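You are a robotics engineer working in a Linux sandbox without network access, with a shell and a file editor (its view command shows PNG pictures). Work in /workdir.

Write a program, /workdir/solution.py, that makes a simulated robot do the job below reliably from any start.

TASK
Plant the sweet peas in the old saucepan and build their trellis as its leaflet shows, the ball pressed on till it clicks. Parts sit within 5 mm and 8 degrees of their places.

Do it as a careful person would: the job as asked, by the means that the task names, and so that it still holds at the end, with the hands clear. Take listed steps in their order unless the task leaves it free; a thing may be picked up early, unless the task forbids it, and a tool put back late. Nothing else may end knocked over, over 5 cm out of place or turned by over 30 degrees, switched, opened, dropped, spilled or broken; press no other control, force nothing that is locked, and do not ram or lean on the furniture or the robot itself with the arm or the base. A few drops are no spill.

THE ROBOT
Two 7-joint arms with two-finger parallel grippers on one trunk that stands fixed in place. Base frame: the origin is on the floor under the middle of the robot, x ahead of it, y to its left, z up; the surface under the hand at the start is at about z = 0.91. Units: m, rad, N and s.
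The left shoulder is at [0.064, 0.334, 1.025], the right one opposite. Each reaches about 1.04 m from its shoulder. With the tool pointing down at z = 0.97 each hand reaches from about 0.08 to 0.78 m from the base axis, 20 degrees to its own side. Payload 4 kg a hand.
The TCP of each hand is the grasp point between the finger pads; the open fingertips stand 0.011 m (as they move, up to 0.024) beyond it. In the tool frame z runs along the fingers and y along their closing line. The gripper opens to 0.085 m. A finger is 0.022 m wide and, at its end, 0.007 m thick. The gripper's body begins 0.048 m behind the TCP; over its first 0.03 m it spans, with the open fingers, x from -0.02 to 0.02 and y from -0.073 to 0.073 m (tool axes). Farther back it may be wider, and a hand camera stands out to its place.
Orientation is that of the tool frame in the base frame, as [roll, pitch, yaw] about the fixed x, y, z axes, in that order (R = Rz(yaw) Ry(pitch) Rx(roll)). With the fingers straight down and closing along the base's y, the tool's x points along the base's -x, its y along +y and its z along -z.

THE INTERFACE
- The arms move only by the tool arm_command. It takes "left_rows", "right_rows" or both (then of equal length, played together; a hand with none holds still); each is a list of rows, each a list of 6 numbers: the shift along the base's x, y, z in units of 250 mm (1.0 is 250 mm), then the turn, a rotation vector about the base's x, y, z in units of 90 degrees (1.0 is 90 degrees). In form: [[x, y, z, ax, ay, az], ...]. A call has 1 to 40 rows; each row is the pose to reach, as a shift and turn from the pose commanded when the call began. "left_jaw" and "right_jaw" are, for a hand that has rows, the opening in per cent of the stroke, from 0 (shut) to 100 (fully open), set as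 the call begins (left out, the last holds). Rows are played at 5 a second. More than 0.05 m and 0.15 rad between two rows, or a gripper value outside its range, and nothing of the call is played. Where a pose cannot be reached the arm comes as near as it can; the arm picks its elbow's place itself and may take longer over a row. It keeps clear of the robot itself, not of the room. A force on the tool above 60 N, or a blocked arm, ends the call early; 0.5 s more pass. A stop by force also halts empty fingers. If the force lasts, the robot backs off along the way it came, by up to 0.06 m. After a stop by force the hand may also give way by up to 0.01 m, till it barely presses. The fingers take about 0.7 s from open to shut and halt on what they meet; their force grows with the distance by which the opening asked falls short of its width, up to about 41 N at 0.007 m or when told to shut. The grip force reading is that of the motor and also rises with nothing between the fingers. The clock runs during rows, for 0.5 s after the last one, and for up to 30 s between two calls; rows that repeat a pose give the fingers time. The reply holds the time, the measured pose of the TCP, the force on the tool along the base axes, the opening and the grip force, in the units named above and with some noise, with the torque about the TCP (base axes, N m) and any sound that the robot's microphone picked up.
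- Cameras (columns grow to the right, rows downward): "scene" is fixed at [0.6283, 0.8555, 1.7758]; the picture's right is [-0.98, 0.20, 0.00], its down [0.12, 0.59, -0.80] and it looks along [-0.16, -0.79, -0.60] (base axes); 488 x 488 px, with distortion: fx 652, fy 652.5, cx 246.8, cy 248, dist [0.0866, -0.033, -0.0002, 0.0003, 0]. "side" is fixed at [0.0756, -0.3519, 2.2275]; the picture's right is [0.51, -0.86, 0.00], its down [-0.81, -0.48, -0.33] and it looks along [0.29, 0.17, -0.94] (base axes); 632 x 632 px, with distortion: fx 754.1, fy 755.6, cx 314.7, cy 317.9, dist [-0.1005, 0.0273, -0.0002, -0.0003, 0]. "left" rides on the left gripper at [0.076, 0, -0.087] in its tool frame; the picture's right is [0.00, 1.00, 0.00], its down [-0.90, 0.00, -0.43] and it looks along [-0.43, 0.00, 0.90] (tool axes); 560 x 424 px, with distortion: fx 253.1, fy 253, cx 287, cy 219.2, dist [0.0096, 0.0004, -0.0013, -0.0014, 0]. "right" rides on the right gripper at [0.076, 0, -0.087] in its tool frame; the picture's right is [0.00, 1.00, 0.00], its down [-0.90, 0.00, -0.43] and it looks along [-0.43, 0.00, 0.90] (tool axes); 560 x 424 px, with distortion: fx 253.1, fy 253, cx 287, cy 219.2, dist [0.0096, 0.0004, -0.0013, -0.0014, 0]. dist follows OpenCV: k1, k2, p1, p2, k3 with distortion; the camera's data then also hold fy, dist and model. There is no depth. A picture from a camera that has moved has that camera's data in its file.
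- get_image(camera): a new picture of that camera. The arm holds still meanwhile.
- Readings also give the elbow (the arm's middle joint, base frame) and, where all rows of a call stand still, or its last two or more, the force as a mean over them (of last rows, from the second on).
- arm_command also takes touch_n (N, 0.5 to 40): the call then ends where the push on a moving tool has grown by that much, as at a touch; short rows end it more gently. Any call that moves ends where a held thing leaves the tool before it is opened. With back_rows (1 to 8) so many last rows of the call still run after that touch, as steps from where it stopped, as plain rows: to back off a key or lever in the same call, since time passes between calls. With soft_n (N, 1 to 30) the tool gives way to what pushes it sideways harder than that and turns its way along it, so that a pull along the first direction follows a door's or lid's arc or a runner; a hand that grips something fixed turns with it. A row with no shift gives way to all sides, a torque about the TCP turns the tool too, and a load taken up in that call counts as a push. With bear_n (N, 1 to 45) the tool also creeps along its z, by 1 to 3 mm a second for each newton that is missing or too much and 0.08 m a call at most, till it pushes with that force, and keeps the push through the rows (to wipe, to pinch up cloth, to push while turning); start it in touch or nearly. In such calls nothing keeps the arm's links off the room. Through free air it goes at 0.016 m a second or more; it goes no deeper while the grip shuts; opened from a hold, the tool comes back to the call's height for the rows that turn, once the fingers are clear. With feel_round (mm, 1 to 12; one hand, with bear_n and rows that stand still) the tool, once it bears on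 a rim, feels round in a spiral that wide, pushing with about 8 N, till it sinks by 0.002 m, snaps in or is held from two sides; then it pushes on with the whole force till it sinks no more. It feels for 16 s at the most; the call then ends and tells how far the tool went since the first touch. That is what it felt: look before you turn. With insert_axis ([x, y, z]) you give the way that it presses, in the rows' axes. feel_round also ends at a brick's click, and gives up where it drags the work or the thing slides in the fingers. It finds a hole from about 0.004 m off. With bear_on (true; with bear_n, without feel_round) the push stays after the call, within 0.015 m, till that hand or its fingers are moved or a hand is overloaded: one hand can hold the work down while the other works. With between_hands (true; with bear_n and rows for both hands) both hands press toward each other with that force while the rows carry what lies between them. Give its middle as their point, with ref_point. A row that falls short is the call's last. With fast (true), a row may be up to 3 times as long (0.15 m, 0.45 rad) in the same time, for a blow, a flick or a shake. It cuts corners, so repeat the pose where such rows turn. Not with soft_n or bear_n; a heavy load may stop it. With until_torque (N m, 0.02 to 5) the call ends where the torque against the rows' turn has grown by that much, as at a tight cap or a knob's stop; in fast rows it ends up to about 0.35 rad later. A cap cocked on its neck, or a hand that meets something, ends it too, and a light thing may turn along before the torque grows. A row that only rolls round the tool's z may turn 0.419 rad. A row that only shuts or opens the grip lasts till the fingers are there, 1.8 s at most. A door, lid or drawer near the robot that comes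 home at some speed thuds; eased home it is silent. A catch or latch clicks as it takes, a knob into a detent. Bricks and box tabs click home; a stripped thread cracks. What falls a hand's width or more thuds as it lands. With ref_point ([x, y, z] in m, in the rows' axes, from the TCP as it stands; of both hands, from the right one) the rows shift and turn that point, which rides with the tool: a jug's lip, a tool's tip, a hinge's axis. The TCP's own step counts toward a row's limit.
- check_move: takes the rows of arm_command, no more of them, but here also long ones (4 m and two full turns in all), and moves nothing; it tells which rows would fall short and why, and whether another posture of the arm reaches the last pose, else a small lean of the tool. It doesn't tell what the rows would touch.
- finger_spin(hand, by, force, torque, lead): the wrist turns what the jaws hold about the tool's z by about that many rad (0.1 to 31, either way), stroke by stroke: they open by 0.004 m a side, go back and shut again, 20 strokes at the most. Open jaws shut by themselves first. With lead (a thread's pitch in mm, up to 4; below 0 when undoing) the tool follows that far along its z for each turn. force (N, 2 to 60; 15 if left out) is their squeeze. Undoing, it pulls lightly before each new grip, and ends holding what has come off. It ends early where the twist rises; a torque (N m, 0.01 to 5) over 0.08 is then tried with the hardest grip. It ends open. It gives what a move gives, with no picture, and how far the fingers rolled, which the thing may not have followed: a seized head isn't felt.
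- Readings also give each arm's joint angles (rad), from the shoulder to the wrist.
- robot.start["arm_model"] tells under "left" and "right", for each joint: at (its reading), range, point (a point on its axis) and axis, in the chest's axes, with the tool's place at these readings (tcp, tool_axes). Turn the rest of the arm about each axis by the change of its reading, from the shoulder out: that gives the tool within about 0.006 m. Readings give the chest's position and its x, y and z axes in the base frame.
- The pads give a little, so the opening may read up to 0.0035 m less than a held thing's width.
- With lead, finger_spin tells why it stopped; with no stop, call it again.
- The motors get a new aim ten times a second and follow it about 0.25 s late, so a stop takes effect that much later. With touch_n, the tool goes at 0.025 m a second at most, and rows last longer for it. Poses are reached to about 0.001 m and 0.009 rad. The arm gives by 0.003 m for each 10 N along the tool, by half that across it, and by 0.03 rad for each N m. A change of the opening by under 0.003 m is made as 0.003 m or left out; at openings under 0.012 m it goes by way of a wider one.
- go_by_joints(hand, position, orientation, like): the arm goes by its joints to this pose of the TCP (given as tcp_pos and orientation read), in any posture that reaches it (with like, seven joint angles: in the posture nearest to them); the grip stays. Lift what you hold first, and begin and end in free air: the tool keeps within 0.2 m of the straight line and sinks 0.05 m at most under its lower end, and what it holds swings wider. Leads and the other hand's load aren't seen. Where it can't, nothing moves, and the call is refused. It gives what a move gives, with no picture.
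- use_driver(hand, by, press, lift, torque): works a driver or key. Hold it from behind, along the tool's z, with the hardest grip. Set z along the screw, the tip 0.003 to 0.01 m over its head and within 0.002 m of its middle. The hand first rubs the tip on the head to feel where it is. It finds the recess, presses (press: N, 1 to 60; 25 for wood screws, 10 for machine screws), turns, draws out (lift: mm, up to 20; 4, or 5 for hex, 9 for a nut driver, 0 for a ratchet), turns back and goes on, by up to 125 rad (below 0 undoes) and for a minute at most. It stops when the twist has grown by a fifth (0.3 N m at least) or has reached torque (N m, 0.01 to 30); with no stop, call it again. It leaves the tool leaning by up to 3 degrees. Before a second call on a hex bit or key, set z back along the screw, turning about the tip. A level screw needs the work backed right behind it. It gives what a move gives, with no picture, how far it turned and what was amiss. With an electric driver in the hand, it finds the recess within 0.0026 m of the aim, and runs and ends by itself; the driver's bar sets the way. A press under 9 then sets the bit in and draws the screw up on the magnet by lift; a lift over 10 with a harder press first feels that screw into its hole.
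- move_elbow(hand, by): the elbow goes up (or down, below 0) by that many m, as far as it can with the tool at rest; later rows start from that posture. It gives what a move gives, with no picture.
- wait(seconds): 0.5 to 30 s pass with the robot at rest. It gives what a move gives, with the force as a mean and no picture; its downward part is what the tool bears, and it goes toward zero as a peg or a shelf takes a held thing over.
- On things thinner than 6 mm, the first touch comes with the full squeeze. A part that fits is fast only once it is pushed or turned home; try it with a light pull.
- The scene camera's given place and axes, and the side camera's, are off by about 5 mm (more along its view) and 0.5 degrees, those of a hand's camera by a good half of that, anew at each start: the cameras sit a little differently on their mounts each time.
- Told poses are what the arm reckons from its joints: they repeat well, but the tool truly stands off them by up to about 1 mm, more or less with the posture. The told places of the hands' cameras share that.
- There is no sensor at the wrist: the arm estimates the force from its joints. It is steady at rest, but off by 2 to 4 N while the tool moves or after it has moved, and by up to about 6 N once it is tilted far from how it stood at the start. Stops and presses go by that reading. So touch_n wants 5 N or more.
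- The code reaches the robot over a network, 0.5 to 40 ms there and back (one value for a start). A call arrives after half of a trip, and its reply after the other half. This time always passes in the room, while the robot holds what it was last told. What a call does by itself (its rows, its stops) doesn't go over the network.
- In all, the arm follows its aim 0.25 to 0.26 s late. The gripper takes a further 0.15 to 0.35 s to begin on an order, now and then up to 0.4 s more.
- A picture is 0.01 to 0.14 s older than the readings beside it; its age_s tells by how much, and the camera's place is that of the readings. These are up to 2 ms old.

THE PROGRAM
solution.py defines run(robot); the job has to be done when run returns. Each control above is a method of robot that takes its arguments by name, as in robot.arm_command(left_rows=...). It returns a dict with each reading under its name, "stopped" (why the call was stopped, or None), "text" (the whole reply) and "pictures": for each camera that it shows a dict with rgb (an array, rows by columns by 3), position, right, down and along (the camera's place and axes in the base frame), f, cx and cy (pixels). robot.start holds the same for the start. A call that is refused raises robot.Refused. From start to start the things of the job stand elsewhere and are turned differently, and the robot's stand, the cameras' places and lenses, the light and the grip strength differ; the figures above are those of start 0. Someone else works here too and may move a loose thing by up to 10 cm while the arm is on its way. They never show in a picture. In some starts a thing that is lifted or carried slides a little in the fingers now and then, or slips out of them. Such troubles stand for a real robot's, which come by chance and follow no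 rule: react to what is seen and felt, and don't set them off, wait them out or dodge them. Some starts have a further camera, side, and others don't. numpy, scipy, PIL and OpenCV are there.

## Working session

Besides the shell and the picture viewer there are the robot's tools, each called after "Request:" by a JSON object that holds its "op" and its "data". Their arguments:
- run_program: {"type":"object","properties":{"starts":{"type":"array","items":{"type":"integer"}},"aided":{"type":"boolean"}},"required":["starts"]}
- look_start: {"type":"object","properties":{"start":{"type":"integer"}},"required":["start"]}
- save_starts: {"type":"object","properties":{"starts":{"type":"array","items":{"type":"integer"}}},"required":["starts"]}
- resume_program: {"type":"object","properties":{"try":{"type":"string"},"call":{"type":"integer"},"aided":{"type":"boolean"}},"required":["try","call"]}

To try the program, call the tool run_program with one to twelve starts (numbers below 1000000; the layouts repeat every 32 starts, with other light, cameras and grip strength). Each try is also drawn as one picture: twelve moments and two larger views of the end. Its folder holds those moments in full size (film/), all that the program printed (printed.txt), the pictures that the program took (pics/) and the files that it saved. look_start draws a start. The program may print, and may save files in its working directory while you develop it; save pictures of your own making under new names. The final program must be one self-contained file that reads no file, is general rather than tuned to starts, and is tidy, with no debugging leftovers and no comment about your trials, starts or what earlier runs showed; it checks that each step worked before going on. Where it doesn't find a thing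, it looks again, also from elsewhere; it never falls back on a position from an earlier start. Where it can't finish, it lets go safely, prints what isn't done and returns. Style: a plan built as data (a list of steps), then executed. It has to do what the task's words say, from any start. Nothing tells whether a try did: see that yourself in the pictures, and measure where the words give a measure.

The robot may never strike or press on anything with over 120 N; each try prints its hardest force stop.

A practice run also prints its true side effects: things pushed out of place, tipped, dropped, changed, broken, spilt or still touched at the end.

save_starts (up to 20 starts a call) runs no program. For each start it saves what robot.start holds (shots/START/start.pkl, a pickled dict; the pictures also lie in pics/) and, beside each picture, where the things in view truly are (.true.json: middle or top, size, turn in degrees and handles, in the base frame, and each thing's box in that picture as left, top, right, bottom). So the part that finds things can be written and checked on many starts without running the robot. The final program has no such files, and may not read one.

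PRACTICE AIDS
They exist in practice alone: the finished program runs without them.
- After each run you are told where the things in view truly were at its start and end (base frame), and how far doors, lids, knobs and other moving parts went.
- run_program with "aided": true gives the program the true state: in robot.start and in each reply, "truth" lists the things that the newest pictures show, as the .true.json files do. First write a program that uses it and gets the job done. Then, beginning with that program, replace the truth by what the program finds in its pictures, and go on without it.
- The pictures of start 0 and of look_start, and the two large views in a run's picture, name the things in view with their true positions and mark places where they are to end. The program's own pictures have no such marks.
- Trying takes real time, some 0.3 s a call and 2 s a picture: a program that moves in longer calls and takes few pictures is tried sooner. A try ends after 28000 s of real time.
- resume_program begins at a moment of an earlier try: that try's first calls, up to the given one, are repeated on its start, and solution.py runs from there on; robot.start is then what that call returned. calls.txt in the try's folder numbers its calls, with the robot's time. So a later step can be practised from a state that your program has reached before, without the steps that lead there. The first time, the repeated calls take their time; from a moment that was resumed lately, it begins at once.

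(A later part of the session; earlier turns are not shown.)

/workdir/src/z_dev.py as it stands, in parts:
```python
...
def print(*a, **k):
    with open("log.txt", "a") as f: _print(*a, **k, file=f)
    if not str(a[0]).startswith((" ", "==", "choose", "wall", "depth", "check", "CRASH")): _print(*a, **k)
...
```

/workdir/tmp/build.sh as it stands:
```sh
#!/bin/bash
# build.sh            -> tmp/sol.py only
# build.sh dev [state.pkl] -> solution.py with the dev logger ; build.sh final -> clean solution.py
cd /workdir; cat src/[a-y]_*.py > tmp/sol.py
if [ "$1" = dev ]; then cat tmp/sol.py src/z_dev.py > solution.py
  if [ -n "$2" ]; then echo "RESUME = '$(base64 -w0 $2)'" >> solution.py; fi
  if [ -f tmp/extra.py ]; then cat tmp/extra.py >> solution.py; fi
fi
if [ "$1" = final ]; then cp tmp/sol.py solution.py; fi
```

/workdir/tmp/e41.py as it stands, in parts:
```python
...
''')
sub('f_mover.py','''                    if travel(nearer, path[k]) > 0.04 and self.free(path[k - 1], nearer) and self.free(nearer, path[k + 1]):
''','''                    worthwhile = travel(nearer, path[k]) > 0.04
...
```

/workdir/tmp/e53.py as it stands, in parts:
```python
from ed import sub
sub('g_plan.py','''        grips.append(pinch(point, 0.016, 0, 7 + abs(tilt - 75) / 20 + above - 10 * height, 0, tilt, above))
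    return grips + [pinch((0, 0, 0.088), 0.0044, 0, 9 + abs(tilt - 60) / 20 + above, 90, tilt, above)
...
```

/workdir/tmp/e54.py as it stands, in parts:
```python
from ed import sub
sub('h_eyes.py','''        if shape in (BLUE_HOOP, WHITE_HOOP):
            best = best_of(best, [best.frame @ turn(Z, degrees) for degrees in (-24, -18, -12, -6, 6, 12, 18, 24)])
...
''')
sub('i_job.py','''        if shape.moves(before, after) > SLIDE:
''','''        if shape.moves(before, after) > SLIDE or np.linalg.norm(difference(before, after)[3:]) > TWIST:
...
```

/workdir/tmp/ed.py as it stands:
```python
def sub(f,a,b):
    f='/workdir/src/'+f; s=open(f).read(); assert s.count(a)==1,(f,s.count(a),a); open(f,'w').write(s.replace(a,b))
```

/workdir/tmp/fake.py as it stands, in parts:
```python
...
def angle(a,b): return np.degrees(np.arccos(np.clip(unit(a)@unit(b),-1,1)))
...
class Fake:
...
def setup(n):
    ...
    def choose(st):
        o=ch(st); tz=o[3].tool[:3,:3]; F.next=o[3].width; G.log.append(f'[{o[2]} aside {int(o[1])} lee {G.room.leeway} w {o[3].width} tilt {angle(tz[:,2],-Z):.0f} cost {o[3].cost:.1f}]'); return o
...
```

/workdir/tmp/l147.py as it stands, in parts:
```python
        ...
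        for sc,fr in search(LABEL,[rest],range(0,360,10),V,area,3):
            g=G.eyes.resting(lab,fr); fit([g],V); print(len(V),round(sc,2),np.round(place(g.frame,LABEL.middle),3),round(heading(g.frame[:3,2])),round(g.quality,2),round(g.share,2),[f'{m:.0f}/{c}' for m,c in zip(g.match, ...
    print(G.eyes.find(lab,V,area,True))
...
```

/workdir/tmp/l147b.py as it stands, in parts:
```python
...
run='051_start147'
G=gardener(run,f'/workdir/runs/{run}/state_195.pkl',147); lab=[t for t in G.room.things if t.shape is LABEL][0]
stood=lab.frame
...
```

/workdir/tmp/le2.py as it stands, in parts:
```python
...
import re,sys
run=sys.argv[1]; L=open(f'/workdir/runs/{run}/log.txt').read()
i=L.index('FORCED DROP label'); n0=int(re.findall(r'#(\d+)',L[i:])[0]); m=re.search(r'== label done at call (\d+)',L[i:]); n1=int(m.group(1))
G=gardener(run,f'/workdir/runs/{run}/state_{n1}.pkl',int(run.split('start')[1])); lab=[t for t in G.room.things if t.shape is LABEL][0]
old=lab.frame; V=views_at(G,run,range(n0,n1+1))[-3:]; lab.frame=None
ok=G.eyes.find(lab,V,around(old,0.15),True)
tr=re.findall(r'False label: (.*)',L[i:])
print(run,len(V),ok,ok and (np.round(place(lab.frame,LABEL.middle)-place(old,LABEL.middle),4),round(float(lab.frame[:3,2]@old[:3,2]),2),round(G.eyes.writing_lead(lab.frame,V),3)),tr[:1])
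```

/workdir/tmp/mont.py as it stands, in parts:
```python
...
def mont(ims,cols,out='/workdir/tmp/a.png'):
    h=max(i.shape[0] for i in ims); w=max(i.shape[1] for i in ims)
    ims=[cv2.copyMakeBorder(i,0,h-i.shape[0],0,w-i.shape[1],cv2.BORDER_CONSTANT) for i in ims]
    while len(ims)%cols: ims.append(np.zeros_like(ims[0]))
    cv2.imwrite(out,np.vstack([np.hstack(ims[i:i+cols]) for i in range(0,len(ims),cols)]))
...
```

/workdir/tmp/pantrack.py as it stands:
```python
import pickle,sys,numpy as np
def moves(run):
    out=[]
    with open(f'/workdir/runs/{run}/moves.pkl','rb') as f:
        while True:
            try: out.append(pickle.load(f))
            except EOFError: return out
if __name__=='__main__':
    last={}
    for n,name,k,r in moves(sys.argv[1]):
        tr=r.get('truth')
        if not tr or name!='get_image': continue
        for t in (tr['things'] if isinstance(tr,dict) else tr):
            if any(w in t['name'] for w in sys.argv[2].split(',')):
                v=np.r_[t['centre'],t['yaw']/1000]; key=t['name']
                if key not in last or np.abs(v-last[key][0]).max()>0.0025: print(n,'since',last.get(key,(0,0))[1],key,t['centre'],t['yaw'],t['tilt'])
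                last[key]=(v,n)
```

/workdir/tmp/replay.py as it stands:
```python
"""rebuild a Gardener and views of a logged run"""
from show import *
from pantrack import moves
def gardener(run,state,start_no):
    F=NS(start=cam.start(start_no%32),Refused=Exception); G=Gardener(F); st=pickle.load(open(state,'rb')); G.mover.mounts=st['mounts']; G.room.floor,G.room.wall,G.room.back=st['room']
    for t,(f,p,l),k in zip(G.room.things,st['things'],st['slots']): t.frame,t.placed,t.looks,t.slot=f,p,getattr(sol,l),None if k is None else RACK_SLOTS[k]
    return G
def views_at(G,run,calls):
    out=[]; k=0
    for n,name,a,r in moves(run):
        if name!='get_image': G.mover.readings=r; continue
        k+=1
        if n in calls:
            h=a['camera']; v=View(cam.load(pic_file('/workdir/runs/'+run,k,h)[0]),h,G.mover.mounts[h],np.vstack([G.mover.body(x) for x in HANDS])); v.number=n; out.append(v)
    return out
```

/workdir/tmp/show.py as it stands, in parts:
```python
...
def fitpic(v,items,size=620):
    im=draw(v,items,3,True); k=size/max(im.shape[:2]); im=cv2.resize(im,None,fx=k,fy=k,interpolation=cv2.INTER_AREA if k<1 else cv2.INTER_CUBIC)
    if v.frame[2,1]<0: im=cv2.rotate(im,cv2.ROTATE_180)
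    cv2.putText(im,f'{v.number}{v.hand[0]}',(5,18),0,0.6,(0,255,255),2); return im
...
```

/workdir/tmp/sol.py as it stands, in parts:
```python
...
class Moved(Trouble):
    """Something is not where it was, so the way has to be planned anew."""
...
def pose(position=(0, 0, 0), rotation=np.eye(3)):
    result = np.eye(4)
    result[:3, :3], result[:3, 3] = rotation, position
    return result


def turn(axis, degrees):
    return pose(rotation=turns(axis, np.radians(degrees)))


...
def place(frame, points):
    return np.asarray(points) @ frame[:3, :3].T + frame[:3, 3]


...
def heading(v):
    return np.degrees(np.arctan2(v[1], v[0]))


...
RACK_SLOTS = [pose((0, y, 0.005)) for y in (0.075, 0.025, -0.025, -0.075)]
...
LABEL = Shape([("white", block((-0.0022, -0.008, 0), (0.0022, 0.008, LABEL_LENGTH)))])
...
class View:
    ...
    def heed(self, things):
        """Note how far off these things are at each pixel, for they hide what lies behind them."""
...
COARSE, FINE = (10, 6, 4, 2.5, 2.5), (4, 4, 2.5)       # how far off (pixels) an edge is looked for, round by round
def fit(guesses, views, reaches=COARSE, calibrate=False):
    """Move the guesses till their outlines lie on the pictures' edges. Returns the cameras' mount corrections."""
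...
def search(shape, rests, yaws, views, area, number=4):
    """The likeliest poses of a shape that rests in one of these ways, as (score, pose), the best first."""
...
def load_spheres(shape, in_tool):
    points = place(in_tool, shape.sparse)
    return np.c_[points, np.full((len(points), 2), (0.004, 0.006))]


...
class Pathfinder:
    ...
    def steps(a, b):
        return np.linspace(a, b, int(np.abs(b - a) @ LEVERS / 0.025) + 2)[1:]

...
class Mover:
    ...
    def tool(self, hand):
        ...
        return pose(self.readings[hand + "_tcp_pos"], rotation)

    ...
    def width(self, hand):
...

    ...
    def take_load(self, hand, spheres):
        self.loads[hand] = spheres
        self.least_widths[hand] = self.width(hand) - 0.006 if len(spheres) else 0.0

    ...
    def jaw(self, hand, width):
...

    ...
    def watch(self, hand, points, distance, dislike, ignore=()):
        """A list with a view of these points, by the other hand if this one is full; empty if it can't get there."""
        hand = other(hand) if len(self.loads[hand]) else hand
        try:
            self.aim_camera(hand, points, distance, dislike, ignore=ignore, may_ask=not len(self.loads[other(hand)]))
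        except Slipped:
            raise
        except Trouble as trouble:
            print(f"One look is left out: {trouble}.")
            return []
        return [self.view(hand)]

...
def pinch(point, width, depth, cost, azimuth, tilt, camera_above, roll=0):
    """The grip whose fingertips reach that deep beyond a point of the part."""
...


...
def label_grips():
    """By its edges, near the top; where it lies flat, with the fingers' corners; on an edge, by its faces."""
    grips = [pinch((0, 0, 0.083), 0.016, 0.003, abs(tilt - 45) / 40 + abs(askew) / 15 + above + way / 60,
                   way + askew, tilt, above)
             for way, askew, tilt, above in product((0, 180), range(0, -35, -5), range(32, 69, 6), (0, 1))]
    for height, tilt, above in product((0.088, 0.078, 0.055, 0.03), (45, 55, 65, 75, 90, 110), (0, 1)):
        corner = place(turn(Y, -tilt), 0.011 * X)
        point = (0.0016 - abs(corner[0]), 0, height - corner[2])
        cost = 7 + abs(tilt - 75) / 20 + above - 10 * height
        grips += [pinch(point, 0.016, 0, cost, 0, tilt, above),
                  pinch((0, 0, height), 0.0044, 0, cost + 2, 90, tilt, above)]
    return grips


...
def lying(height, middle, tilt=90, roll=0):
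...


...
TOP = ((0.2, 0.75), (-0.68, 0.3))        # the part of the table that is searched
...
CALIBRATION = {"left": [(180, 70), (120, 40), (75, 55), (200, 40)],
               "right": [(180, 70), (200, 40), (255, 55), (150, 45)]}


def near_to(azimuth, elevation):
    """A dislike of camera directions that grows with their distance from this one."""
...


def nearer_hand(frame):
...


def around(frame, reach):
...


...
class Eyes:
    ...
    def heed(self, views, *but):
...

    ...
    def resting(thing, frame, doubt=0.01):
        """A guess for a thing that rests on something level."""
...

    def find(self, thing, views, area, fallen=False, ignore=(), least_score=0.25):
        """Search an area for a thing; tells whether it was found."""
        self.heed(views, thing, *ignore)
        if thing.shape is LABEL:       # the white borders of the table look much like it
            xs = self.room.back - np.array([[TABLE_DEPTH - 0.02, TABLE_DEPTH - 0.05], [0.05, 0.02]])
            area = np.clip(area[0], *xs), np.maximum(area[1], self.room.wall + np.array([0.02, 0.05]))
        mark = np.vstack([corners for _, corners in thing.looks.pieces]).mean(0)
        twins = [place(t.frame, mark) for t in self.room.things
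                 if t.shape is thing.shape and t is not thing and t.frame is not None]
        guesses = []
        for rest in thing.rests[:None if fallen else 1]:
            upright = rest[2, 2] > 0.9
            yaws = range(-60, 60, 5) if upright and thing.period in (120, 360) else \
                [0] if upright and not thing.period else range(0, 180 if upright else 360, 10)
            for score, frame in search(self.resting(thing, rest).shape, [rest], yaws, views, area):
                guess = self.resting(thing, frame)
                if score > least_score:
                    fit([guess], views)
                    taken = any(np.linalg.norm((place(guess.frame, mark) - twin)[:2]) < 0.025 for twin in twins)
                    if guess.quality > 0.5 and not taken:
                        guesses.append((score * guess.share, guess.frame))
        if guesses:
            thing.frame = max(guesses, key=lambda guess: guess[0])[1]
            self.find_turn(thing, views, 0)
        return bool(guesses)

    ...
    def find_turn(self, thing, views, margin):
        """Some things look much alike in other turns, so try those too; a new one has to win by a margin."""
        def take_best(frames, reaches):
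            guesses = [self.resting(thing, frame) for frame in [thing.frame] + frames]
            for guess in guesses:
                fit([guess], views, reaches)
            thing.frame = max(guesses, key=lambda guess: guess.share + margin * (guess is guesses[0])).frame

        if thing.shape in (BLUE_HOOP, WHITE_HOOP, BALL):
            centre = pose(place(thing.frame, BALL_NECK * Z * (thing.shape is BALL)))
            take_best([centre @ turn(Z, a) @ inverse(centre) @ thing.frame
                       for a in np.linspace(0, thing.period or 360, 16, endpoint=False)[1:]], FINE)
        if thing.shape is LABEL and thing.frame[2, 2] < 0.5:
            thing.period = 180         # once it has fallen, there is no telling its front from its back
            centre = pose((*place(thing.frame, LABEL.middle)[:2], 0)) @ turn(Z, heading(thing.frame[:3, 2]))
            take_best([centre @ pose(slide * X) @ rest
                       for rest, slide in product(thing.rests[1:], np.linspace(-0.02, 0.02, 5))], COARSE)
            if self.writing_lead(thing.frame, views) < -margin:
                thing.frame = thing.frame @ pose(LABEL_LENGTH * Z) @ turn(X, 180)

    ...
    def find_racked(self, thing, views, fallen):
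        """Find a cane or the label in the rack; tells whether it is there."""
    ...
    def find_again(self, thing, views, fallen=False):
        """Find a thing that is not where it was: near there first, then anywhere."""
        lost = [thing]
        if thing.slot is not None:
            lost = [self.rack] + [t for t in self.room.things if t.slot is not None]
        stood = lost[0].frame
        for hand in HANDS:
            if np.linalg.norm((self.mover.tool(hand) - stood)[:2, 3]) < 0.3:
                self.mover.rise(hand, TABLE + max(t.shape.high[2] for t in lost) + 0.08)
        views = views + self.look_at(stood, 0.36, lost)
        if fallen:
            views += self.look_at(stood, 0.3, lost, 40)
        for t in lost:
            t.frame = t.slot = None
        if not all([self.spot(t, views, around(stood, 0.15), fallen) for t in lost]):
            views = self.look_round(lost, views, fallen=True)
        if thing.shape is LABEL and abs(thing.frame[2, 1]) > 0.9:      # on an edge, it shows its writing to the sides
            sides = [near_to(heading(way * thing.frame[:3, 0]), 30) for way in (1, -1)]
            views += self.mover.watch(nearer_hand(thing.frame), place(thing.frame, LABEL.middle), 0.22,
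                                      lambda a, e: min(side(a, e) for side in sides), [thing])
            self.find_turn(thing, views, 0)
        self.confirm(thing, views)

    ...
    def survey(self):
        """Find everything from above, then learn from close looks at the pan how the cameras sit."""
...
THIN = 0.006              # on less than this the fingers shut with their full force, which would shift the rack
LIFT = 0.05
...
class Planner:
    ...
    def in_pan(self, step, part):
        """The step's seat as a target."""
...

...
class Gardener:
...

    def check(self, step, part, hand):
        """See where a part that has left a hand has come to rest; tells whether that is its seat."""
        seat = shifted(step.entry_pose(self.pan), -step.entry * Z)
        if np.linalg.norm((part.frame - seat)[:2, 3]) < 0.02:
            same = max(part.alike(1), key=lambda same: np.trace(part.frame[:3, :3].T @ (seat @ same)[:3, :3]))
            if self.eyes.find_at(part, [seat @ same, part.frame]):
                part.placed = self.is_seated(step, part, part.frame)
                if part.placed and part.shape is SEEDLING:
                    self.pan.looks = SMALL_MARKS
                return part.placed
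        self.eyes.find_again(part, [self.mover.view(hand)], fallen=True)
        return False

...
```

```bash
cd /workdir && grep -h "  grip #" runs/0[345]*_start*/log.txt | awk '$4>5 {print $7, $4}' | sed 's/://' | sort -k1,1 -k2,2n | awk '{a[$1]=a[$1]" "int($2)} END {for (k in a) print k, a[k]}' | cut -c1-400; cat src/d_arm.py | sed -n 1,45p; cat src/e_room.py
```

```text
ball  7 7 17 33
seedling  5 5 5 5 5 6 6 6 6 6 7
cane  5 5 5 5 5 5 5 5 5 6 6 6 7 7 8 8 10 12 15 16 16 17 19 24
white  5 6 6 6 6 7 7 7 8 12 20 21 24 44
label  6 6 7 7 9 10 10 10 11 11 13 15 15
dome  5 5 6 7 7 7 8 8 9 14 15 77 127
blue  6 6 6 7 7 7 8 8 14


# ---------------------------------------------------------------- the robot's body

def fingertip(width):
    """How far the fingertips stand beyond the TCP at this opening."""
    return np.sqrt(0.0571 ** 2 - (width / 2 - 0.0049) ** 2) - 0.0325


def hand_spheres(width):
    """The gripper as spheres in the tool frame: x, y, z, radius, and the room that each should keep."""
    tip, half = fingertip(width), width / 2
    knuckle = (0.057 + 0.005 * min(width / 0.03, 1), -0.062 - 0.3 * width)
    bars = [((0, 0, -0.137), (0, 0, -0.26), 0.041), ((0, 0, -0.103), (0, 0, -0.117), 0.024),
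            ((0, -0.024, -0.084), (0, 0.024, -0.084), 0.021), ((0, -0.008, -0.066), (0, 0.008, -0.066), 0.02),
            ((0.04, 0, -0.12), (0.081, 0, -0.099), 0.008)]
    bars += [(polar(0.026, a, -0.112), polar(0.026, a + 45, -0.112), 0.014) for a in range(0, 360, 45)]
    for side in (-1, 1):
        bars += [((x, side * (half + 0.0035), tip - 0.0035), (x, side * (half + 0.0035), tip - 0.034), 0.0036)
                 for x in (-0.0075, 0, 0.0075)]
        for x in (-0.006, 0.006):
            elbow = (x, side * (half + 0.024), tip - 0.051)
            bars += [((x, side * (half + 0.008), tip - 0.012), (x, side * (half + 0.008), tip - 0.045), 0.0062),
                     ((x, side * (half + 0.012), tip - 0.048), elbow, 0.008),
                     (elbow, (x, side * knuckle[0], knuckle[1]), 0.0085),
                     ((2.1 * x, side * (half + 0.008), tip - 0.046), (2.1 * x, side * 0.013, -0.075), 0.007)]
        bars += [((0.081, side * 0.006, -0.099), (0.081, side * 0.006, -0.099), 0.018),
                 ((-0.045, side * 0.007, -0.094), (-0.045, side * 0.007, -0.11), 0.015),
                 ((0.064, side * 0.032, -0.154), (0.064, 0, -0.154), 0.019)]
    spheres = []
    for a, b, radius in bars:
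        count = 1 + int(np.ceil(np.linalg.norm(np.subtract(a, b)) / (1.2 * radius)))
        spheres += [(*p, radius, 0.4 * radius - 0.0014 if radius < 0.015 else 0.005)
                    for p in np.linspace(a, b, count)]
    return np.array(spheres)


class Arm:
    """Kinematics of one arm, for many postures at a time."""
    # spheres between two joints: the joints, the share of the way, the radius and the room to keep
    LINKS = [(1, 3, k / 8, 0.056, 0.003 * k) for k in range(2, 8)] + [(3, 5, 0, 0.072, 0.025)] \
        + [(3, 5, k / 7, 0.052, 0.025 - 0.0025 * k) for k in range(1, 7)] + [(3, 5, 1, 0.062, 0.007)]

    def __init__(self, start, hand):
        model = start["arm_model"][hand]


# ---------------------------------------------------------------- the room

FAR = 0.04                 # gaps wider than this count as this
TABLE_DEPTH = 0.415        # from the table's front edge to the leaflet
LEEWAYS = (0.0, 0.002, 0.004)
MAST = [(0, 0, z, 0.05, 0.02) for z in np.arange(0.8, 1.9, 0.06)]


class Room:
    """What the arms have to keep off: the table, the wall, the leaflet's stand and the things."""

    def __init__(self):
        self.things = []
        self.floor = TABLE + CANE_LENGTH + 0.02      # cautious bounds, till the cameras have seen the table
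        self.wall, self.back = -0.5, 0.62
        self.leeway = 0.0          # how much of the room to keep is given up where a part stands in a tight spot

    def measure(self, views):
        """Find where the dark table ends at the wall on the right and at the leaflet ahead."""
        def border(points):
            bright = seen = 0
            for view in views:
                uv = view.project(points)[0]
                free = sample(view.free, uv)
                bright, seen = bright + free * sample(view.colour("white"), uv), seen + free
            profile = np.array([np.median(b[s > 0.5] / s[s > 0.5]) if s.max() > 0.5 else np.nan
                                for b, s in zip(bright, seen)])
            windows = np.lib.stride_tricks.sliding_window_view(profile, 32)
            rise = np.nan_to_num(np.median(windows[:, 16:], 1) - windows[:, :16].mean(1))
            if rise.max() < 0.3:
                raise Trouble("the table's edges are not in sight")
            first = np.argmax(rise > 0.9 * rise.max())
            window = np.nan_to_num(profile[first:first + 32], nan=np.nanmax(profile))
            steps = [window[k:k + 3].mean() - window[k - 3:k].mean() for k in range(12, 26)]
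            return points[first + 11 + np.argmax(steps):, 0][:2].mean(0)

        ys, xs = np.meshgrid(np.arange(-0.35, -0.8, -0.002), np.arange(0.32, 0.6, 0.01), indexing="ij")
        self.wall = border(np.dstack([xs, ys, np.full(xs.shape, TABLE)]))[1]
        xs, ys = np.meshgrid(np.arange(0.5, 0.85, 0.002), np.arange(-0.25, 0.03, 0.01), indexing="ij")
        self.back = border(np.dstack([xs, ys, np.full(xs.shape, TABLE)]))[0] - 0.004

    def gaps(self, spheres, ignore=()):
        """The room to spare for each sphere of each set."""
        centres, need = spheres[..., :3], spheres[..., 3] + spheres[..., 4] - self.leeway
        x, y, z = np.moveaxis(centres, -1, 0)
        leaflet = np.maximum((self.back + 0.55 * (z - TABLE) - x) * 0.87, self.wall + 0.22 - y)
        table = np.maximum(z - self.floor, 0.19 - x)
        gaps = np.minimum(np.minimum.reduce([table, leaflet, y - self.wall, self.back + 0.2 - x]) - need, FAR)
        low, high = (centres - need[..., None]).min((0, 1)), (centres + need[..., None]).max((0, 1))
        for thing in self.things:
            if thing in ignore or thing.frame is None:
                continue
            corners = place(thing.frame, block(thing.shape.low, thing.shape.high))
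            first, last = corners.min(0) - FAR, corners.max(0) + FAR
            if (first < high).all() and (last > low).all():
                near = (z < last[2] + need) & (y > first[1] - need) & (y < last[1] + need) \
                    & (x > first[0] - need) & (x < last[0] + need)
                if near.any():
                    distance = thing.shape.tree.query(place(inverse(thing.frame), centres[near]),
                                                      distance_upper_bound=FAR + need[near].max())[0]
                    gaps[near] = np.minimum(gaps[near], distance - need[near])
        return gaps

    def gap(self, spheres, ignore=()):
        return self.gaps(spheres, ignore).min(-1)

    def in_sight(self, eye, points, spheres, ignore=()):
        """Which points nothing hides from an eye: neither a thing nor these spheres."""
        length = np.linalg.norm(eye - points, axis=1)
        along = np.minimum(np.arange(0.016, 0.3, 0.005), length[:, None])
        rays = points[:, None] + along[..., None] * unit(eye - points)[:, None]
        clear = self.gap(np.dstack([rays, np.full((*along.shape, 2), (0.003, 0))]), ignore) > 0
        offsets = spheres[:, :3] - points[:, None]
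        nearest = np.clip(np.einsum("nmk,nk->nm", offsets, unit(eye - points)), 0, length[:, None])
        passing = np.linalg.norm(offsets - nearest[..., None] * unit(eye - points)[:, None], axis=2)
        return clear & (passing > spheres[:, 3] + 0.002).all(1)


def apart(spheres, others):
    """The least room to spare between each set of spheres and some other spheres."""
    others = np.asarray(others)
    distance = cdist(spheres[..., :3].reshape(-1, 3), others[:, :3]) - others[:, 3] - others[:, 4]
    return (distance.min(1).reshape(spheres.shape[:-1]) - spheres[..., 3] - spheres[..., 4]).min(-1)
```

```bash
cd /workdir/tmp && cat > lg.py <<'E'
from fake import *
sol.print=lambda *a:None
def grips(h,d):
    return [pinch((0,0,h),0.016,d,abs(t-45)/40+abs(a)/15,a,t,0) for a,t in product(range(0,-35,-5),range(32,69,6))]
for n in map(int,sys.argv[1:]):
    F,G=setup(n); G.eyes.survey()
    for st in G.steps[:3]:
        p=[p for p in st.parts if not p.placed]
        if p: p[0].placed=True; p[0].frame=G.pan.frame@st.seat
    st=G.steps[3]; lab=st.parts[0]; lab.slot=RACK_SLOTS[3]; out=[]
    for h,d in ((0.083,0.003),(0.083,0.007),(0.083,0.011),(0.086,0.011),(0.089,0.011),(0.079,0.003)):
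        lab.grips=grips(h,d)
        for lee in (0,0.002,0.004):
            c=G.planner.choose(lab,G.planner.in_pan(st,lab),LIFT,lee)
            if c: break
        if c: tz=c[1].tool[:3,:3]; out.append(f'{h},{d}: lee{1000*lee:.0f} t{angle(tz[:,2],-Z):.0f} a{heading(tz[:,2]):.0f}')
        else: out.append(f'{h},{d}: none')
    print(n,' | '.join(out),flush=True)
E
export OMP_NUM_THREADS=1 OPENBLAS_NUM_THREADS=1; (timeout 550 python lg.py 0 1 2 4 19 > o1.txt 2>&1 &  timeout 550 python lg.py 3 9 11 25 21 > o2.txt 2>&1; wait); cat o1.txt o2.txt
```

```text
0 0.083,0.003: lee4 t50 a-20 | 0.083,0.007: lee4 t50 a-20 | 0.083,0.011: none | 0.086,0.011: none | 0.089,0.011: none | 0.079,0.003: lee4 t50 a-20
1 0.083,0.003: lee0 t56 a-20 | 0.083,0.007: lee0 t56 a-20 | 0.083,0.011: lee2 t62 a-15 | 0.086,0.011: lee2 t56 a-20 | 0.089,0.011: lee2 t62 a-15 | 0.079,0.003: lee0 t56 a-20
2 0.083,0.003: lee0 t44 a-10 | 0.083,0.007: lee0 t44 a-5 | 0.083,0.011: lee0 t44 a-5 | 0.086,0.011: lee0 t44 a-5 | 0.089,0.011: lee0 t44 a-5 | 0.079,0.003: lee0 t44 a-10
4 0.083,0.003: lee0 t44 a0 | 0.083,0.007: lee0 t44 a0 | 0.083,0.011: lee0 t44 a0 | 0.086,0.011: lee0 t44 a0 | 0.089,0.011: lee0 t44 a0 | 0.079,0.003: lee0 t44 a0
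19 0.083,0.003: lee0 t32 a0 | 0.083,0.007: lee0 t32 a0 | 0.083,0.011: lee0 t32 a0 | 0.086,0.011: lee0 t32 a0 | 0.089,0.011: lee0 t32 a0 | 0.079,0.003: lee0 t32 a0
3 0.083,0.003: lee0 t56 a-20 | 0.083,0.007: lee0 t56 a-20 | 0.083,0.011: lee0 t68 a-20 | 0.086,0.011: lee0 t68 a-20 | 0.089,0.011: lee0 t62 a-20 | 0.079,0.003: lee0 t56 a-20
9 0.083,0.003: lee0 t50 a-10 | 0.083,0.007: lee0 t56 a-10 | 0.083,0.011: lee0 t56 a-10 | 0.086,0.011: lee0 t56 a-10 | 0.089,0.011: lee0 t56 a-10 | 0.079,0.003: lee0 t50 a-10
11 0.083,0.003: lee0 t32 a0 | 0.083,0.007: lee0 t32 a0 | 0.083,0.011: lee0 t32 a0 | 0.086,0.011: lee0 t32 a0 | 0.089,0.011: lee0 t32 a0 | 0.079,0.003: lee0 t32 a0
25 0.083,0.003: lee0 t44 a-10 | 0.083,0.007: lee0 t44 a-5 | 0.083,0.011: lee0 t44 a-5 | 0.086,0.011: lee0 t44 a-5 | 0.089,0.011: lee0 t44 a-5 | 0.079,0.003: lee0 t38 a-5
21 0.083,0.003: lee0 t44 a-5 | 0.083,0.007: lee0 t44 a-5 | 0.083,0.011: lee0 t50 a-5 | 0.086,0.011: lee0 t50 a-5 | 0.089,0.011: lee0 t44 a-5 | 0.079,0.003: lee0 t44 a-5
```

```bash
cd /workdir/tmp && cp -r ../src /tmp/src_before_vein && cat ed.py && cat > e60.py <<'E'
from ed import sub
sub('g_plan.py','pinch((0, 0, 0.083), 0.016, 0.003,','pinch((0, 0, 0.082), 0.016, 0.007,')
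sub('f_mover.py','self.width(hand) - 0.006 if len(spheres) else 0.0','max(self.width(hand) - 0.006, self.width(hand) / 3) if len(spheres) else 0.0')
sub('h_eyes.py','''                    if guess.quality > 0.5 and not taken:''','''                    if (guess.share if thing.shape is LABEL else guess.quality) > 0.5 and not taken:''')
sub('h_eyes.py','''        return thing.frame is not None or self.find_racked(thing, views, fallen) \\
            or (fallen or thing.shape is not LABEL) and self.find(thing, views, area, fallen)
''','''        if thing.frame is not None or self.find_racked(thing, views, fallen):
            return True
        if thing.shape is LABEL:
            return fallen and self.find_fallen_label(thing, views, area)
        return self.find(thing, views, area, fallen)

    def find_fallen_label(self, label, views, area):
        """Streaks in the table can look like it, so a close look at a face has to agree; that joins the views."""
        for _ in range(3):
            if not self.find(label, views, area, fallen=True):
                break
            flat = abs(label.frame[2, 0]) > 0.9
            sides = [near_to(heading(way * label.frame[:3, int(flat)]), 55 if flat else 30) for way in (1, -1)]
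            close = self.mover.watch(nearer_hand(label.frame), place(label.frame, LABEL.middle), 0.22,
                                     lambda a, e: min(side(a, e) for side in sides), [label])
            views += close
            self.heed(views, label)
            self.find_turn(label, views, 0)
            guess = self.resting(label, label.frame)
            fit([guess], close)
            if guess.quality > 0.6 or sum(guess.count) < 40:
                return True
            label.frame = None
        return False
''')
sub('h_eyes.py','''            lost = [self.rack] + [t for t in self.room.things if t.slot is not None]
        stood''','''            lost = [self.rack] + [t for t in self.room.things if t.slot is not None]
        elif thing.shape is LABEL:     # all views have to agree on it, so none from while it may have been moving
            views, fallen = [], True
        stood''')
sub('h_eyes.py','''        if thing.shape is LABEL and abs(thing.frame[2, 1]) > 0.9:      # on an edge, it shows its writing to the sides
            sides = [near_to(heading(way * thing.frame[:3, 0]), 30) for way in (1, -1)]
            views += self.mover.watch(nearer_hand(thing.frame), place(thing.frame, LABEL.middle), 0.22,
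                                      lambda a, e: min(side(a, e) for side in sides), [thing])
            self.find_turn(thing, views, 0)
''','')
sub('i_job.py','''    def check(self, step, part, hand):''','''    def holds_faces(self):
        """When a grip has given way: whether the label has only turned, so that the fingers now hold its faces."""
        mover, held = self.mover, self.held
        if held.part.shape is not LABEL or held.width < THIN:
            return False
        mover.jaw(held.hand, 0)
        if not 0.003 < mover.width(held.hand) < THIN:
            return False
        held.in_tool = held.in_tool @ turn(Z, (heading(held.in_tool[1, :3]) + 90) % 180 - 90)
        held.width, held.part.period = mover.width(held.hand), 180
        mover.take_load(held.hand, load_spheres(LABEL, held.in_tool))
        return True

    def check(self, step, part, hand):''')
sub('i_job.py','''        except Slipped:
            held = self.held
            print(''','''        except Slipped:
            held = self.held
            if self.holds_faces():
                raise Moved("the label has turned in the fingers") from None
            print(''')
E
python e60.py && bash build.sh && grep -n "class Trouble" -A16 sol.py; grep -l "FORCED DROP label" ../runs/0*/log.txt | wc -l
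```

```text
def sub(f,a,b):
    f='/workdir/src/'+f; s=open(f).read(); assert s.count(a)==1,(f,s.count(a),a); open(f,'w').write(s.replace(a,b))
26:class Trouble(Exception):
27-    """Something did not go as planned; the step may be tried again."""
28-
29-
30-class NoRoom(Trouble):
31-    """There is no place or no way for an arm."""
32-
33-
34-class Moved(Trouble):
35-    """Something is not where it was, so the way has to be planned anew."""
36-
37-
38-class Slipped(Trouble):
39-    """The held part has left the fingers."""
40-
41-
42-# ---------------------------------------------------------------- geometry
14
```

```bash
cd /workdir/tmp && cat > le4.py <<'E'
from replay import *
import re,sys,glob
for run in sys.argv[1:]:
    L=open(f'/workdir/runs/{run}/log.txt').read()
    i=L.index('The label has slipped'); n0=int(re.findall(r'#(\d+)',L[i:])[0]); m=re.search(r'== label done at call (\d+)',L[i:])
    if not m: print(run,'no state'); continue
    n1=int(m.group(1))
    try: G=gardener(run,f'/workdir/runs/{run}/state_{n1}.pkl',int(run.split('start')[1]))
    except Exception as e: print(run,'old state'); continue
    lab=[t for t in G.room.things if t.shape is LABEL][0]
    old=lab.frame; V=views_at(G,run,range(n0,n1+1))[1:3]; lab.frame=None
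    ok=G.eyes.find(lab,V,around(old,0.15),True); s=''
    if ok:
        g=G.eyes.resting(lab,lab.frame); fit([g],V); s=f"{np.round(1000*(place(lab.frame,LABEL.middle)-place(old,LABEL.middle)))} share {g.share:.2f} "+' '.join(f'{m:.0f}/{c}' for m,c in zip(g.match,g.count))
    print(run,len(V),ok,s,re.findall(r'False label: (err.*?\] )',L[i:])[:1],flush=True)
E
R=($(grep -l "The label has slipped" ../runs/0[3-5]*/log.txt | cut -d/ -f3)); echo ${#R[@]}; export OMP_NUM_THREADS=1 OPENBLAS_NUM_THREADS=1; h=$((${#R[@]}/2)); (timeout 560 python le4.py ${R[@]:0:$h} > o1.txt 2>&1 & timeout 560 python le4.py ${R[@]:$h} > o2.txt 2>&1; wait); cat o1.txt o2.txt | cut -c1-200
```

```text
23
033_start110 1 True [-72.  79. -45.] share 0.64 58/71 ['err[-0.8 0.5 0.1] ']
Traceback (most recent call last):
  File "/workdir/tmp/le4.py", line 11, in <module>
    old=lab.frame; V=views_at(G,run,range(n0,n1+1))[1:3]; lab.frame=None
                     ~~~~~~~~^^^^^^^^^^^^^^^^^^^^^^
  File "/workdir/tmp/replay.py", line 14, in views_at
    h=a['camera']; v=View(cam.load(pic_file('/workdir/runs/'+run,k,h)[0]),h,G.mover.mounts[h],np.vstack([G.mover.body(x) for x in HANDS])); v.number=n; out.append(v)
                                   ~~~~~~~~^^^^^^^^^^^^^^^^^^^^^^^^^^
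  File "/workdir/tmp/show.py", line 9, in pic_file
    assert h in l[n-1],(n,h,l[n-1])
           ^^^^^^^^^^^
AssertionError: (59, 'right', '/workdir/runs/033_start96/pics/214_left.png')
040_start229 2 True [-0. -0. -0.] share 0.88 67/67 77/77 ['err[-0.3 0.2 -0.0] ']
040_start231 2 True [-1. -0. -0.] share 0.86 69/69 68/69 ['err[-0.5 0.3 -0.0] ']
040_start233 2 True [-0.  0. -0.] share 0.86 72/72 61/62 ['err[-0.4 0.1 0.0] ']
040_start237 2 True [ 0. -0.  0.] share 0.86 76/76 59/61 ['err[0.3 0.1 0.0] ']
041_start229 2 True [-0. -0.  0.] share 0.87 70/70 74/75 ['err[-0.1 0.2 -0.2] ']
041_start231 2 True [-0. -0.  0.] share 0.85 75/75 57/60 ['err[-1.2 0.9 -0.0] ']
043_start289 2 False  ['err[-13.4 0.1 0.3] ']
043_start291 2 True [-8. -3. -0.] share 0.61 31/73 80/87 ['err[10.0 0.6 0.1] ']
048_start352 2 True [-2.  3.  6.] share 0.88 0/0 162/163 ['err[1.5 -3.5 -1.0] ']
051_start121 2 True [-1.  0. -0.] share 0.83 41/45 113/121 ['err[0.0 0.6 0.0] ']
051_start147 2 True [-0. -0. -0.] share 0.83 90/90 11/11 ['err[0.7 0.6 -0.0] ']
051_start149 2 True [-0. -0.  0.] share 0.91 72/72 128/128 ['err[-0.1 0.9 -0.4] ']
```

```bash
cd /workdir/tmp && R=($(grep -l "The label has slipped" ../runs/03[4-9]*/log.txt ../runs/040*/log.txt | cut -d/ -f3 | head -10)); export OMP_NUM_THREADS=1 OPENBLAS_NUM_THREADS=1; timeout 300 python le4.py ${R[@]} 2>&1 | cut -c1-200 | tail -12; cat > l289.py <<'E'
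from replay import *
import re,mont
ims=[]
for run in ('043_start289','043_start291'):
    L=open(f'/workdir/runs/{run}/log.txt').read()
    i=L.index('The label has slipped'); n0=int(re.findall(r'#(\d+)',L[i:])[0]); n1=int(re.search(r'== label done at call (\d+)',L[i:]).group(1))
    G=gardener(run,f'/workdir/runs/{run}/state_{n1}.pkl',int(run.split('start')[1])); lab=[t for t in G.room.things if t.shape is LABEL][0]
    print(re.findall(r'False label: (.*)',L[i:])[0], place(lab.frame,LABEL.middle))
    V=views_at(G,run,range(n0,n1+1))[:3]; G.eyes.heed(V,lab)
    ims+=[fitpic(v,[(LABEL,lab.frame)],450) for v in V]
mont.mont(ims,3)
E
python l289.py
```

```text
036_start195 2 True [-0. -0.  0.] share 0.81 62/67 47/49 ['err[0.7 0.5 -0.1] ']
037_start224 2 True [ 0. -0.  0.] share 0.91 76/76 134/134 ['err[0.9 -0.1 -0.3] ']
037_start227 2 True [-10.  -6.  -0.] share 0.89 87/87 78/78 ['err[8.3 5.8 -0.0] ']
037_start229 2 True [0. 0. 0.] share 0.87 70/70 73/74 ['err[0.1 -0.1 -0.1] ']
037_start233 2 False  ['err[-333.0 -176.4 -0.2] ']
037_start235 2 True [-1.  0. -0.] share 0.87 66/66 72/72 ['err[-1.5 -0.2 0.2] ']
040_start226 2 True [-0.  0. -0.] share 0.88 68/68 75/75 ['err[-0.1 0.4 0.0] ']
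040_start227 2 True [-0. -1. -0.] share 0.89 88/88 84/85 ['err[-1.3 0.2 0.0] ']
040_start229 2 True [-0. -0. -0.] share 0.88 67/67 77/77 ['err[-0.3 0.2 -0.0] ']
040_start231 2 True [-1. -0. -0.] share 0.86 69/69 68/69 ['err[-0.5 0.3 -0.0] ']
err[-13.4 0.1 0.3] true z[0.91, 0.931] tilt 99 yaw 90.0 (mine -242.5) [ 0.4376 -0.3879  0.9125]
err[10.0 0.6 0.1] true z[0.91, 0.928] tilt 83 yaw 108.0 (mine -267.9) [ 0.4069 -0.4583  0.9124]
```

View /workdir/tmp/a.png

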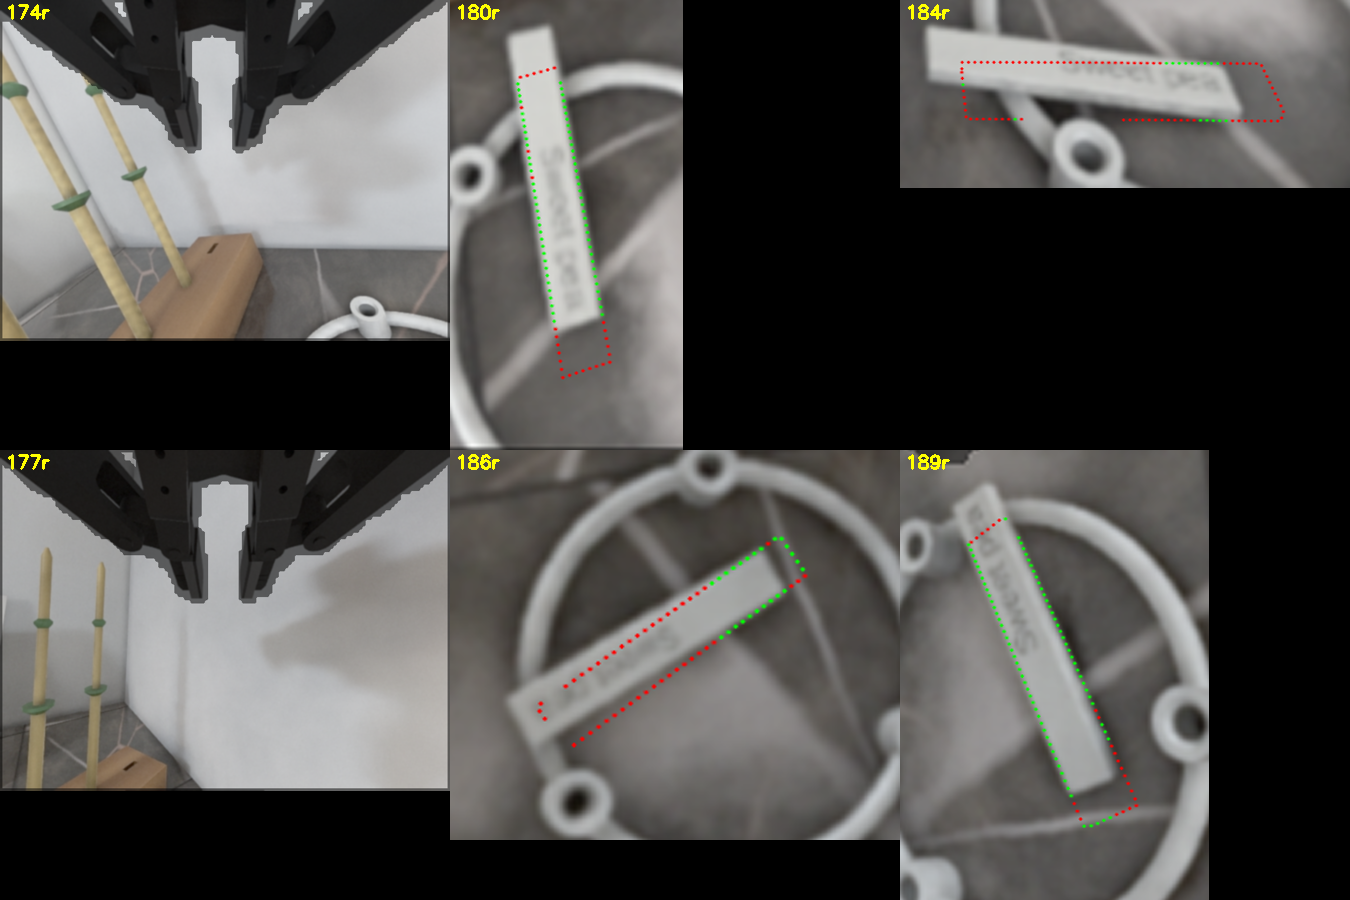

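```bash
cd /workdir/tmp && cat > e61.py <<'E'
from ed import sub
sub('h_eyes.py','''                    if (guess.share if thing.shape is LABEL else guess.quality) > 0.5 and not taken:''','''                    if guess.quality > 0.5 and not taken:''')
sub('h_eyes.py','''        """Streaks in the table can look like it, so a close look at a face has to agree; that joins the views."""
        for _ in range(3):
            if not self.find(label, views, area, fallen=True):
                break
''','''        """Streaks in the table can look like it, so a close look at a face has to agree; that joins the views."""
        def agree(some):
            guess = self.resting(label, label.frame)
            fit([guess], some)
            return guess.share > 0.5 or sum(guess.count) < 40

        for _ in range(3):
            if not self.find(label, views, area, fallen=True) or not agree(views):
                break
''')
sub('h_eyes.py','''            guess = self.resting(label, label.frame)
            fit([guess], close)
            if guess.quality > 0.6 or sum(guess.count) < 40:
                return True
            label.frame = None
        return False
''','''            if agree(close):
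                return True
        label.frame = None
        return False
''')
sub('h_eyes.py','''for rest, slide in product(thing.rests[1:], np.linspace(-0.02, 0.02, 5))], COARSE)''','''for rest, slide in product(thing.rests[1:] + PROPPED, np.linspace(-0.02, 0.02, 5))], COARSE)''')
sub('h_eyes.py','''               "right": [(180, 70), (200, 40), (255, 55), (150, 45)]}
''','''               "right": [(180, 70), (200, 40), (255, 55), (150, 45)]}
# how a fallen label lies when one end rests on a hoop
PROPPED = [lying(0.0022 + 0.047 * np.sin(np.radians(abs(lean))), 0.047, 90 + lean) for lean in (-14, -10, -7, 7, 10, 14)]
''')
E
python e61.py && bash build.sh && awk 'length>120 {print FILENAME": "FNR}' sol.py; sed -i 's/print(run,len(V),ok,s,/print(run,len(V),ok,s,ok and round(float(np.degrees(np.arccos(lab.frame[2,2])))),/' le4.py; R=($(grep -l "The label has slipped" ../runs/03[4-9]*/log.txt ../runs/0[45]*/log.txt | cut -d/ -f3)); export OMP_NUM_THREADS=1 OPENBLAS_NUM_THREADS=1; h=$((${#R[@]}/2)); (timeout 560 python le4.py ${R[@]:0:$h} > o1.txt 2>&1 & timeout 560 python le4.py ${R[@]:$h} > o2.txt 2>&1; wait); cat o1.txt o2.txt | cut -c1-200
```

```text
sol.py: 1313
036_start195 2 True [-1.  1.  6.] share 0.82 65/70 49/50 97 ['err[0.7 0.5 -0.1] ']
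037_start224 2 True [ 0. -0.  0.] share 0.91 76/76 134/134 90 ['err[0.9 -0.1 -0.3] ']
037_start227 2 True [-10.  -6.  -0.] share 0.89 87/87 78/78 90 ['err[8.3 5.8 -0.0] ']
037_start229 2 True [0. 0. 0.] share 0.87 70/70 73/74 90 ['err[0.1 -0.1 -0.1] ']
037_start233 2 True [-12.  98.   6.] share 0.38 24/27 0/16 90 ['err[-333.0 -176.4 -0.2] ']
037_start235 2 True [-1.  0. -0.] share 0.87 66/66 72/72 90 ['err[-1.5 -0.2 0.2] ']
040_start226 2 True [-0.  0. -0.] share 0.88 68/68 75/75 90 ['err[-0.1 0.4 0.0] ']
040_start227 2 True [-0. -1. -0.] share 0.89 88/88 84/85 90 ['err[-1.3 0.2 0.0] ']
040_start229 2 True [-0. -0. -0.] share 0.88 67/67 77/77 90 ['err[-0.3 0.2 -0.0] ']
040_start231 2 True [-1. -0. -0.] share 0.86 69/69 68/69 90 ['err[-0.5 0.3 -0.0] ']
040_start233 2 True [-0.  0. -0.] share 0.86 72/72 61/62 90 ['err[-0.4 0.1 0.0] ']
040_start237 2 True [ 0. -0.  0.] share 0.86 76/76 59/61 90 ['err[0.3 0.1 0.0] ']
041_start229 2 True [-0. -0.  0.] share 0.87 70/70 74/75 90 ['err[-0.1 0.2 -0.2] ']
041_start231 2 True [-0. -0.  0.] share 0.85 75/75 57/60 90 ['err[-1.2 0.9 -0.0] ']
043_start289 2 True [12.  0.  8.] share 0.90 96/97 111/114 100 ['err[-13.4 0.1 0.3] ']
043_start291 2 True [-9.  0.  7.] share 0.87 75/75 99/105 81 ['err[10.0 0.6 0.1] ']
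048_start352 2 True [-2.  3.  6.] share 0.88 0/0 162/163 90 ['err[1.5 -3.5 -1.0] ']
051_start121 2 True [-1.  0. -0.] share 0.83 41/45 113/121 90 ['err[0.0 0.6 0.0] ']
051_start147 2 True [-0. -0. -0.] share 0.83 90/90 11/11 90 ['err[0.7 0.6 -0.0] ']
051_start149 2 True [-0. -0.  0.] share 0.91 72/72 128/128 90 ['err[-0.1 0.9 -0.4] ']
```

```bash
cd /workdir/tmp && cat > e62.py <<'E'
from ed import sub
sub('h_eyes.py','''        def take_best(frames, reaches):''','''        def take_best(frames, reaches, lead):''')
sub('h_eyes.py','''key=lambda guess: guess.share + margin * (guess is guesses[0])).frame''','''key=lambda guess: guess.share + lead * (guess is guesses[0])).frame''')
sub('h_eyes.py','''endpoint=False)[1:]], FINE)''','''endpoint=False)[1:]], FINE, margin)''')
sub('h_eyes.py','''            take_best([centre @ pose(slide * X) @ rest
                       for rest, slide in product(thing.rests[1:] + PROPPED, np.linspace(-0.02, 0.02, 5))], COARSE)
''','''            for rests, lead in ((thing.rests[1:], margin), (PROPPED, 0.08)):
                take_best([centre @ pose(slide * X) @ rest
                           for rest, slide in product(rests, np.linspace(-0.02, 0.02, 5))], COARSE, lead)
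''')
sub('h_eyes.py','''PROPPED = [lying(0.0022 + 0.047 * np.sin(np.radians(abs(lean))), 0.047, 90 + lean) for lean in (-14, -10, -7, 7, 10, 14)]''','''PROPPED = [lying(0.0022 + 0.047 * np.radians(abs(lean)), 0.047, 90 + lean) for lean in (-14, -10, -7, 7, 10, 14)]''')
E
python e62.py && bash build.sh && awk 'length>120 {print FILENAME": "FNR}' sol.py; export OMP_NUM_THREADS=1; python le4.py 036_start195 043_start289 043_start291 | cut -c1-150
cat > l147c.py <<'E'
from replay import *
run='051_start147'
G=gardener(run,f'/workdir/runs/{run}/state_195.pkl',147); lab=[t for t in G.room.things if t.shape is LABEL][0]
stood=lab.frame
def show(tag,V):
    g=G.eyes.resting(lab,lab.frame); fit([g],V); print(tag,np.round(place(lab.frame,LABEL.middle),3),np.round(lab.frame[2,:3],2),round(g.share,2),[f'{m:.0f}/{c}' for m,c in zip(g.match,g.count)])
V=views_at(G,run,[205]); lab.frame=None
G.eyes.find(lab,V,around(stood,0.15),True); show('local',V)
V=views_at(G,run,[208]); lab.frame=None
G.eyes.find(lab,V,TOP,True); show('vein',V)
C=views_at(G,run,[211]); V+=C; G.eyes.heed(V,lab); G.eyes.find_turn(lab,V,0); show('close',C); show('all',V)
lab.frame=None
if G.eyes.find(lab,V,TOP,True): show('again',V)
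V+=views_at(G,run,[205]); lab.frame=None
if G.eyes.find(lab,V,TOP,True): show('with real',V)
E
python l147c.py
```

```text
036_start195 2 True [ 0. -0. -0.] share 0.81 62/67 47/49 90 ['err[0.7 0.5 -0.1] ']
043_start289 2 True [12.  0.  8.] share 0.90 96/97 111/114 100 ['err[-13.4 0.1 0.3] ']
043_start291 2 True [-9.  0.  7.] share 0.87 75/75 99/105 81 ['err[10.0 0.6 0.1] ']
local [ 0.369 -0.443  0.912] [-1. -0.  0.] 0.78 ['72/72']
vein [0.259 0.15  0.918] [-0.  1. -0.] 0.72 ['66/72']
close [0.245 0.134 0.918] [-0.01  1.    0.  ] 0.39 ['59/131']
all [0.245 0.134 0.918] [-0.01  1.    0.  ] 0.58 ['71/77', '61/131']
again [0.272 0.165 0.918] [ 0. -1.  0.] 0.54 ['64/70', '54/129']
with real [ 0.369 -0.443  0.912] [-1. -0.  0.] 0.78 ['0/0', '0/0', '73/73']
```

```bash
cd /workdir && ls tmp/extra.py 2>/dev/null; bash tmp/build.sh dev && python -c "import ast;ast.parse(open('solution.py').read())"
```

```text
(no output)
```

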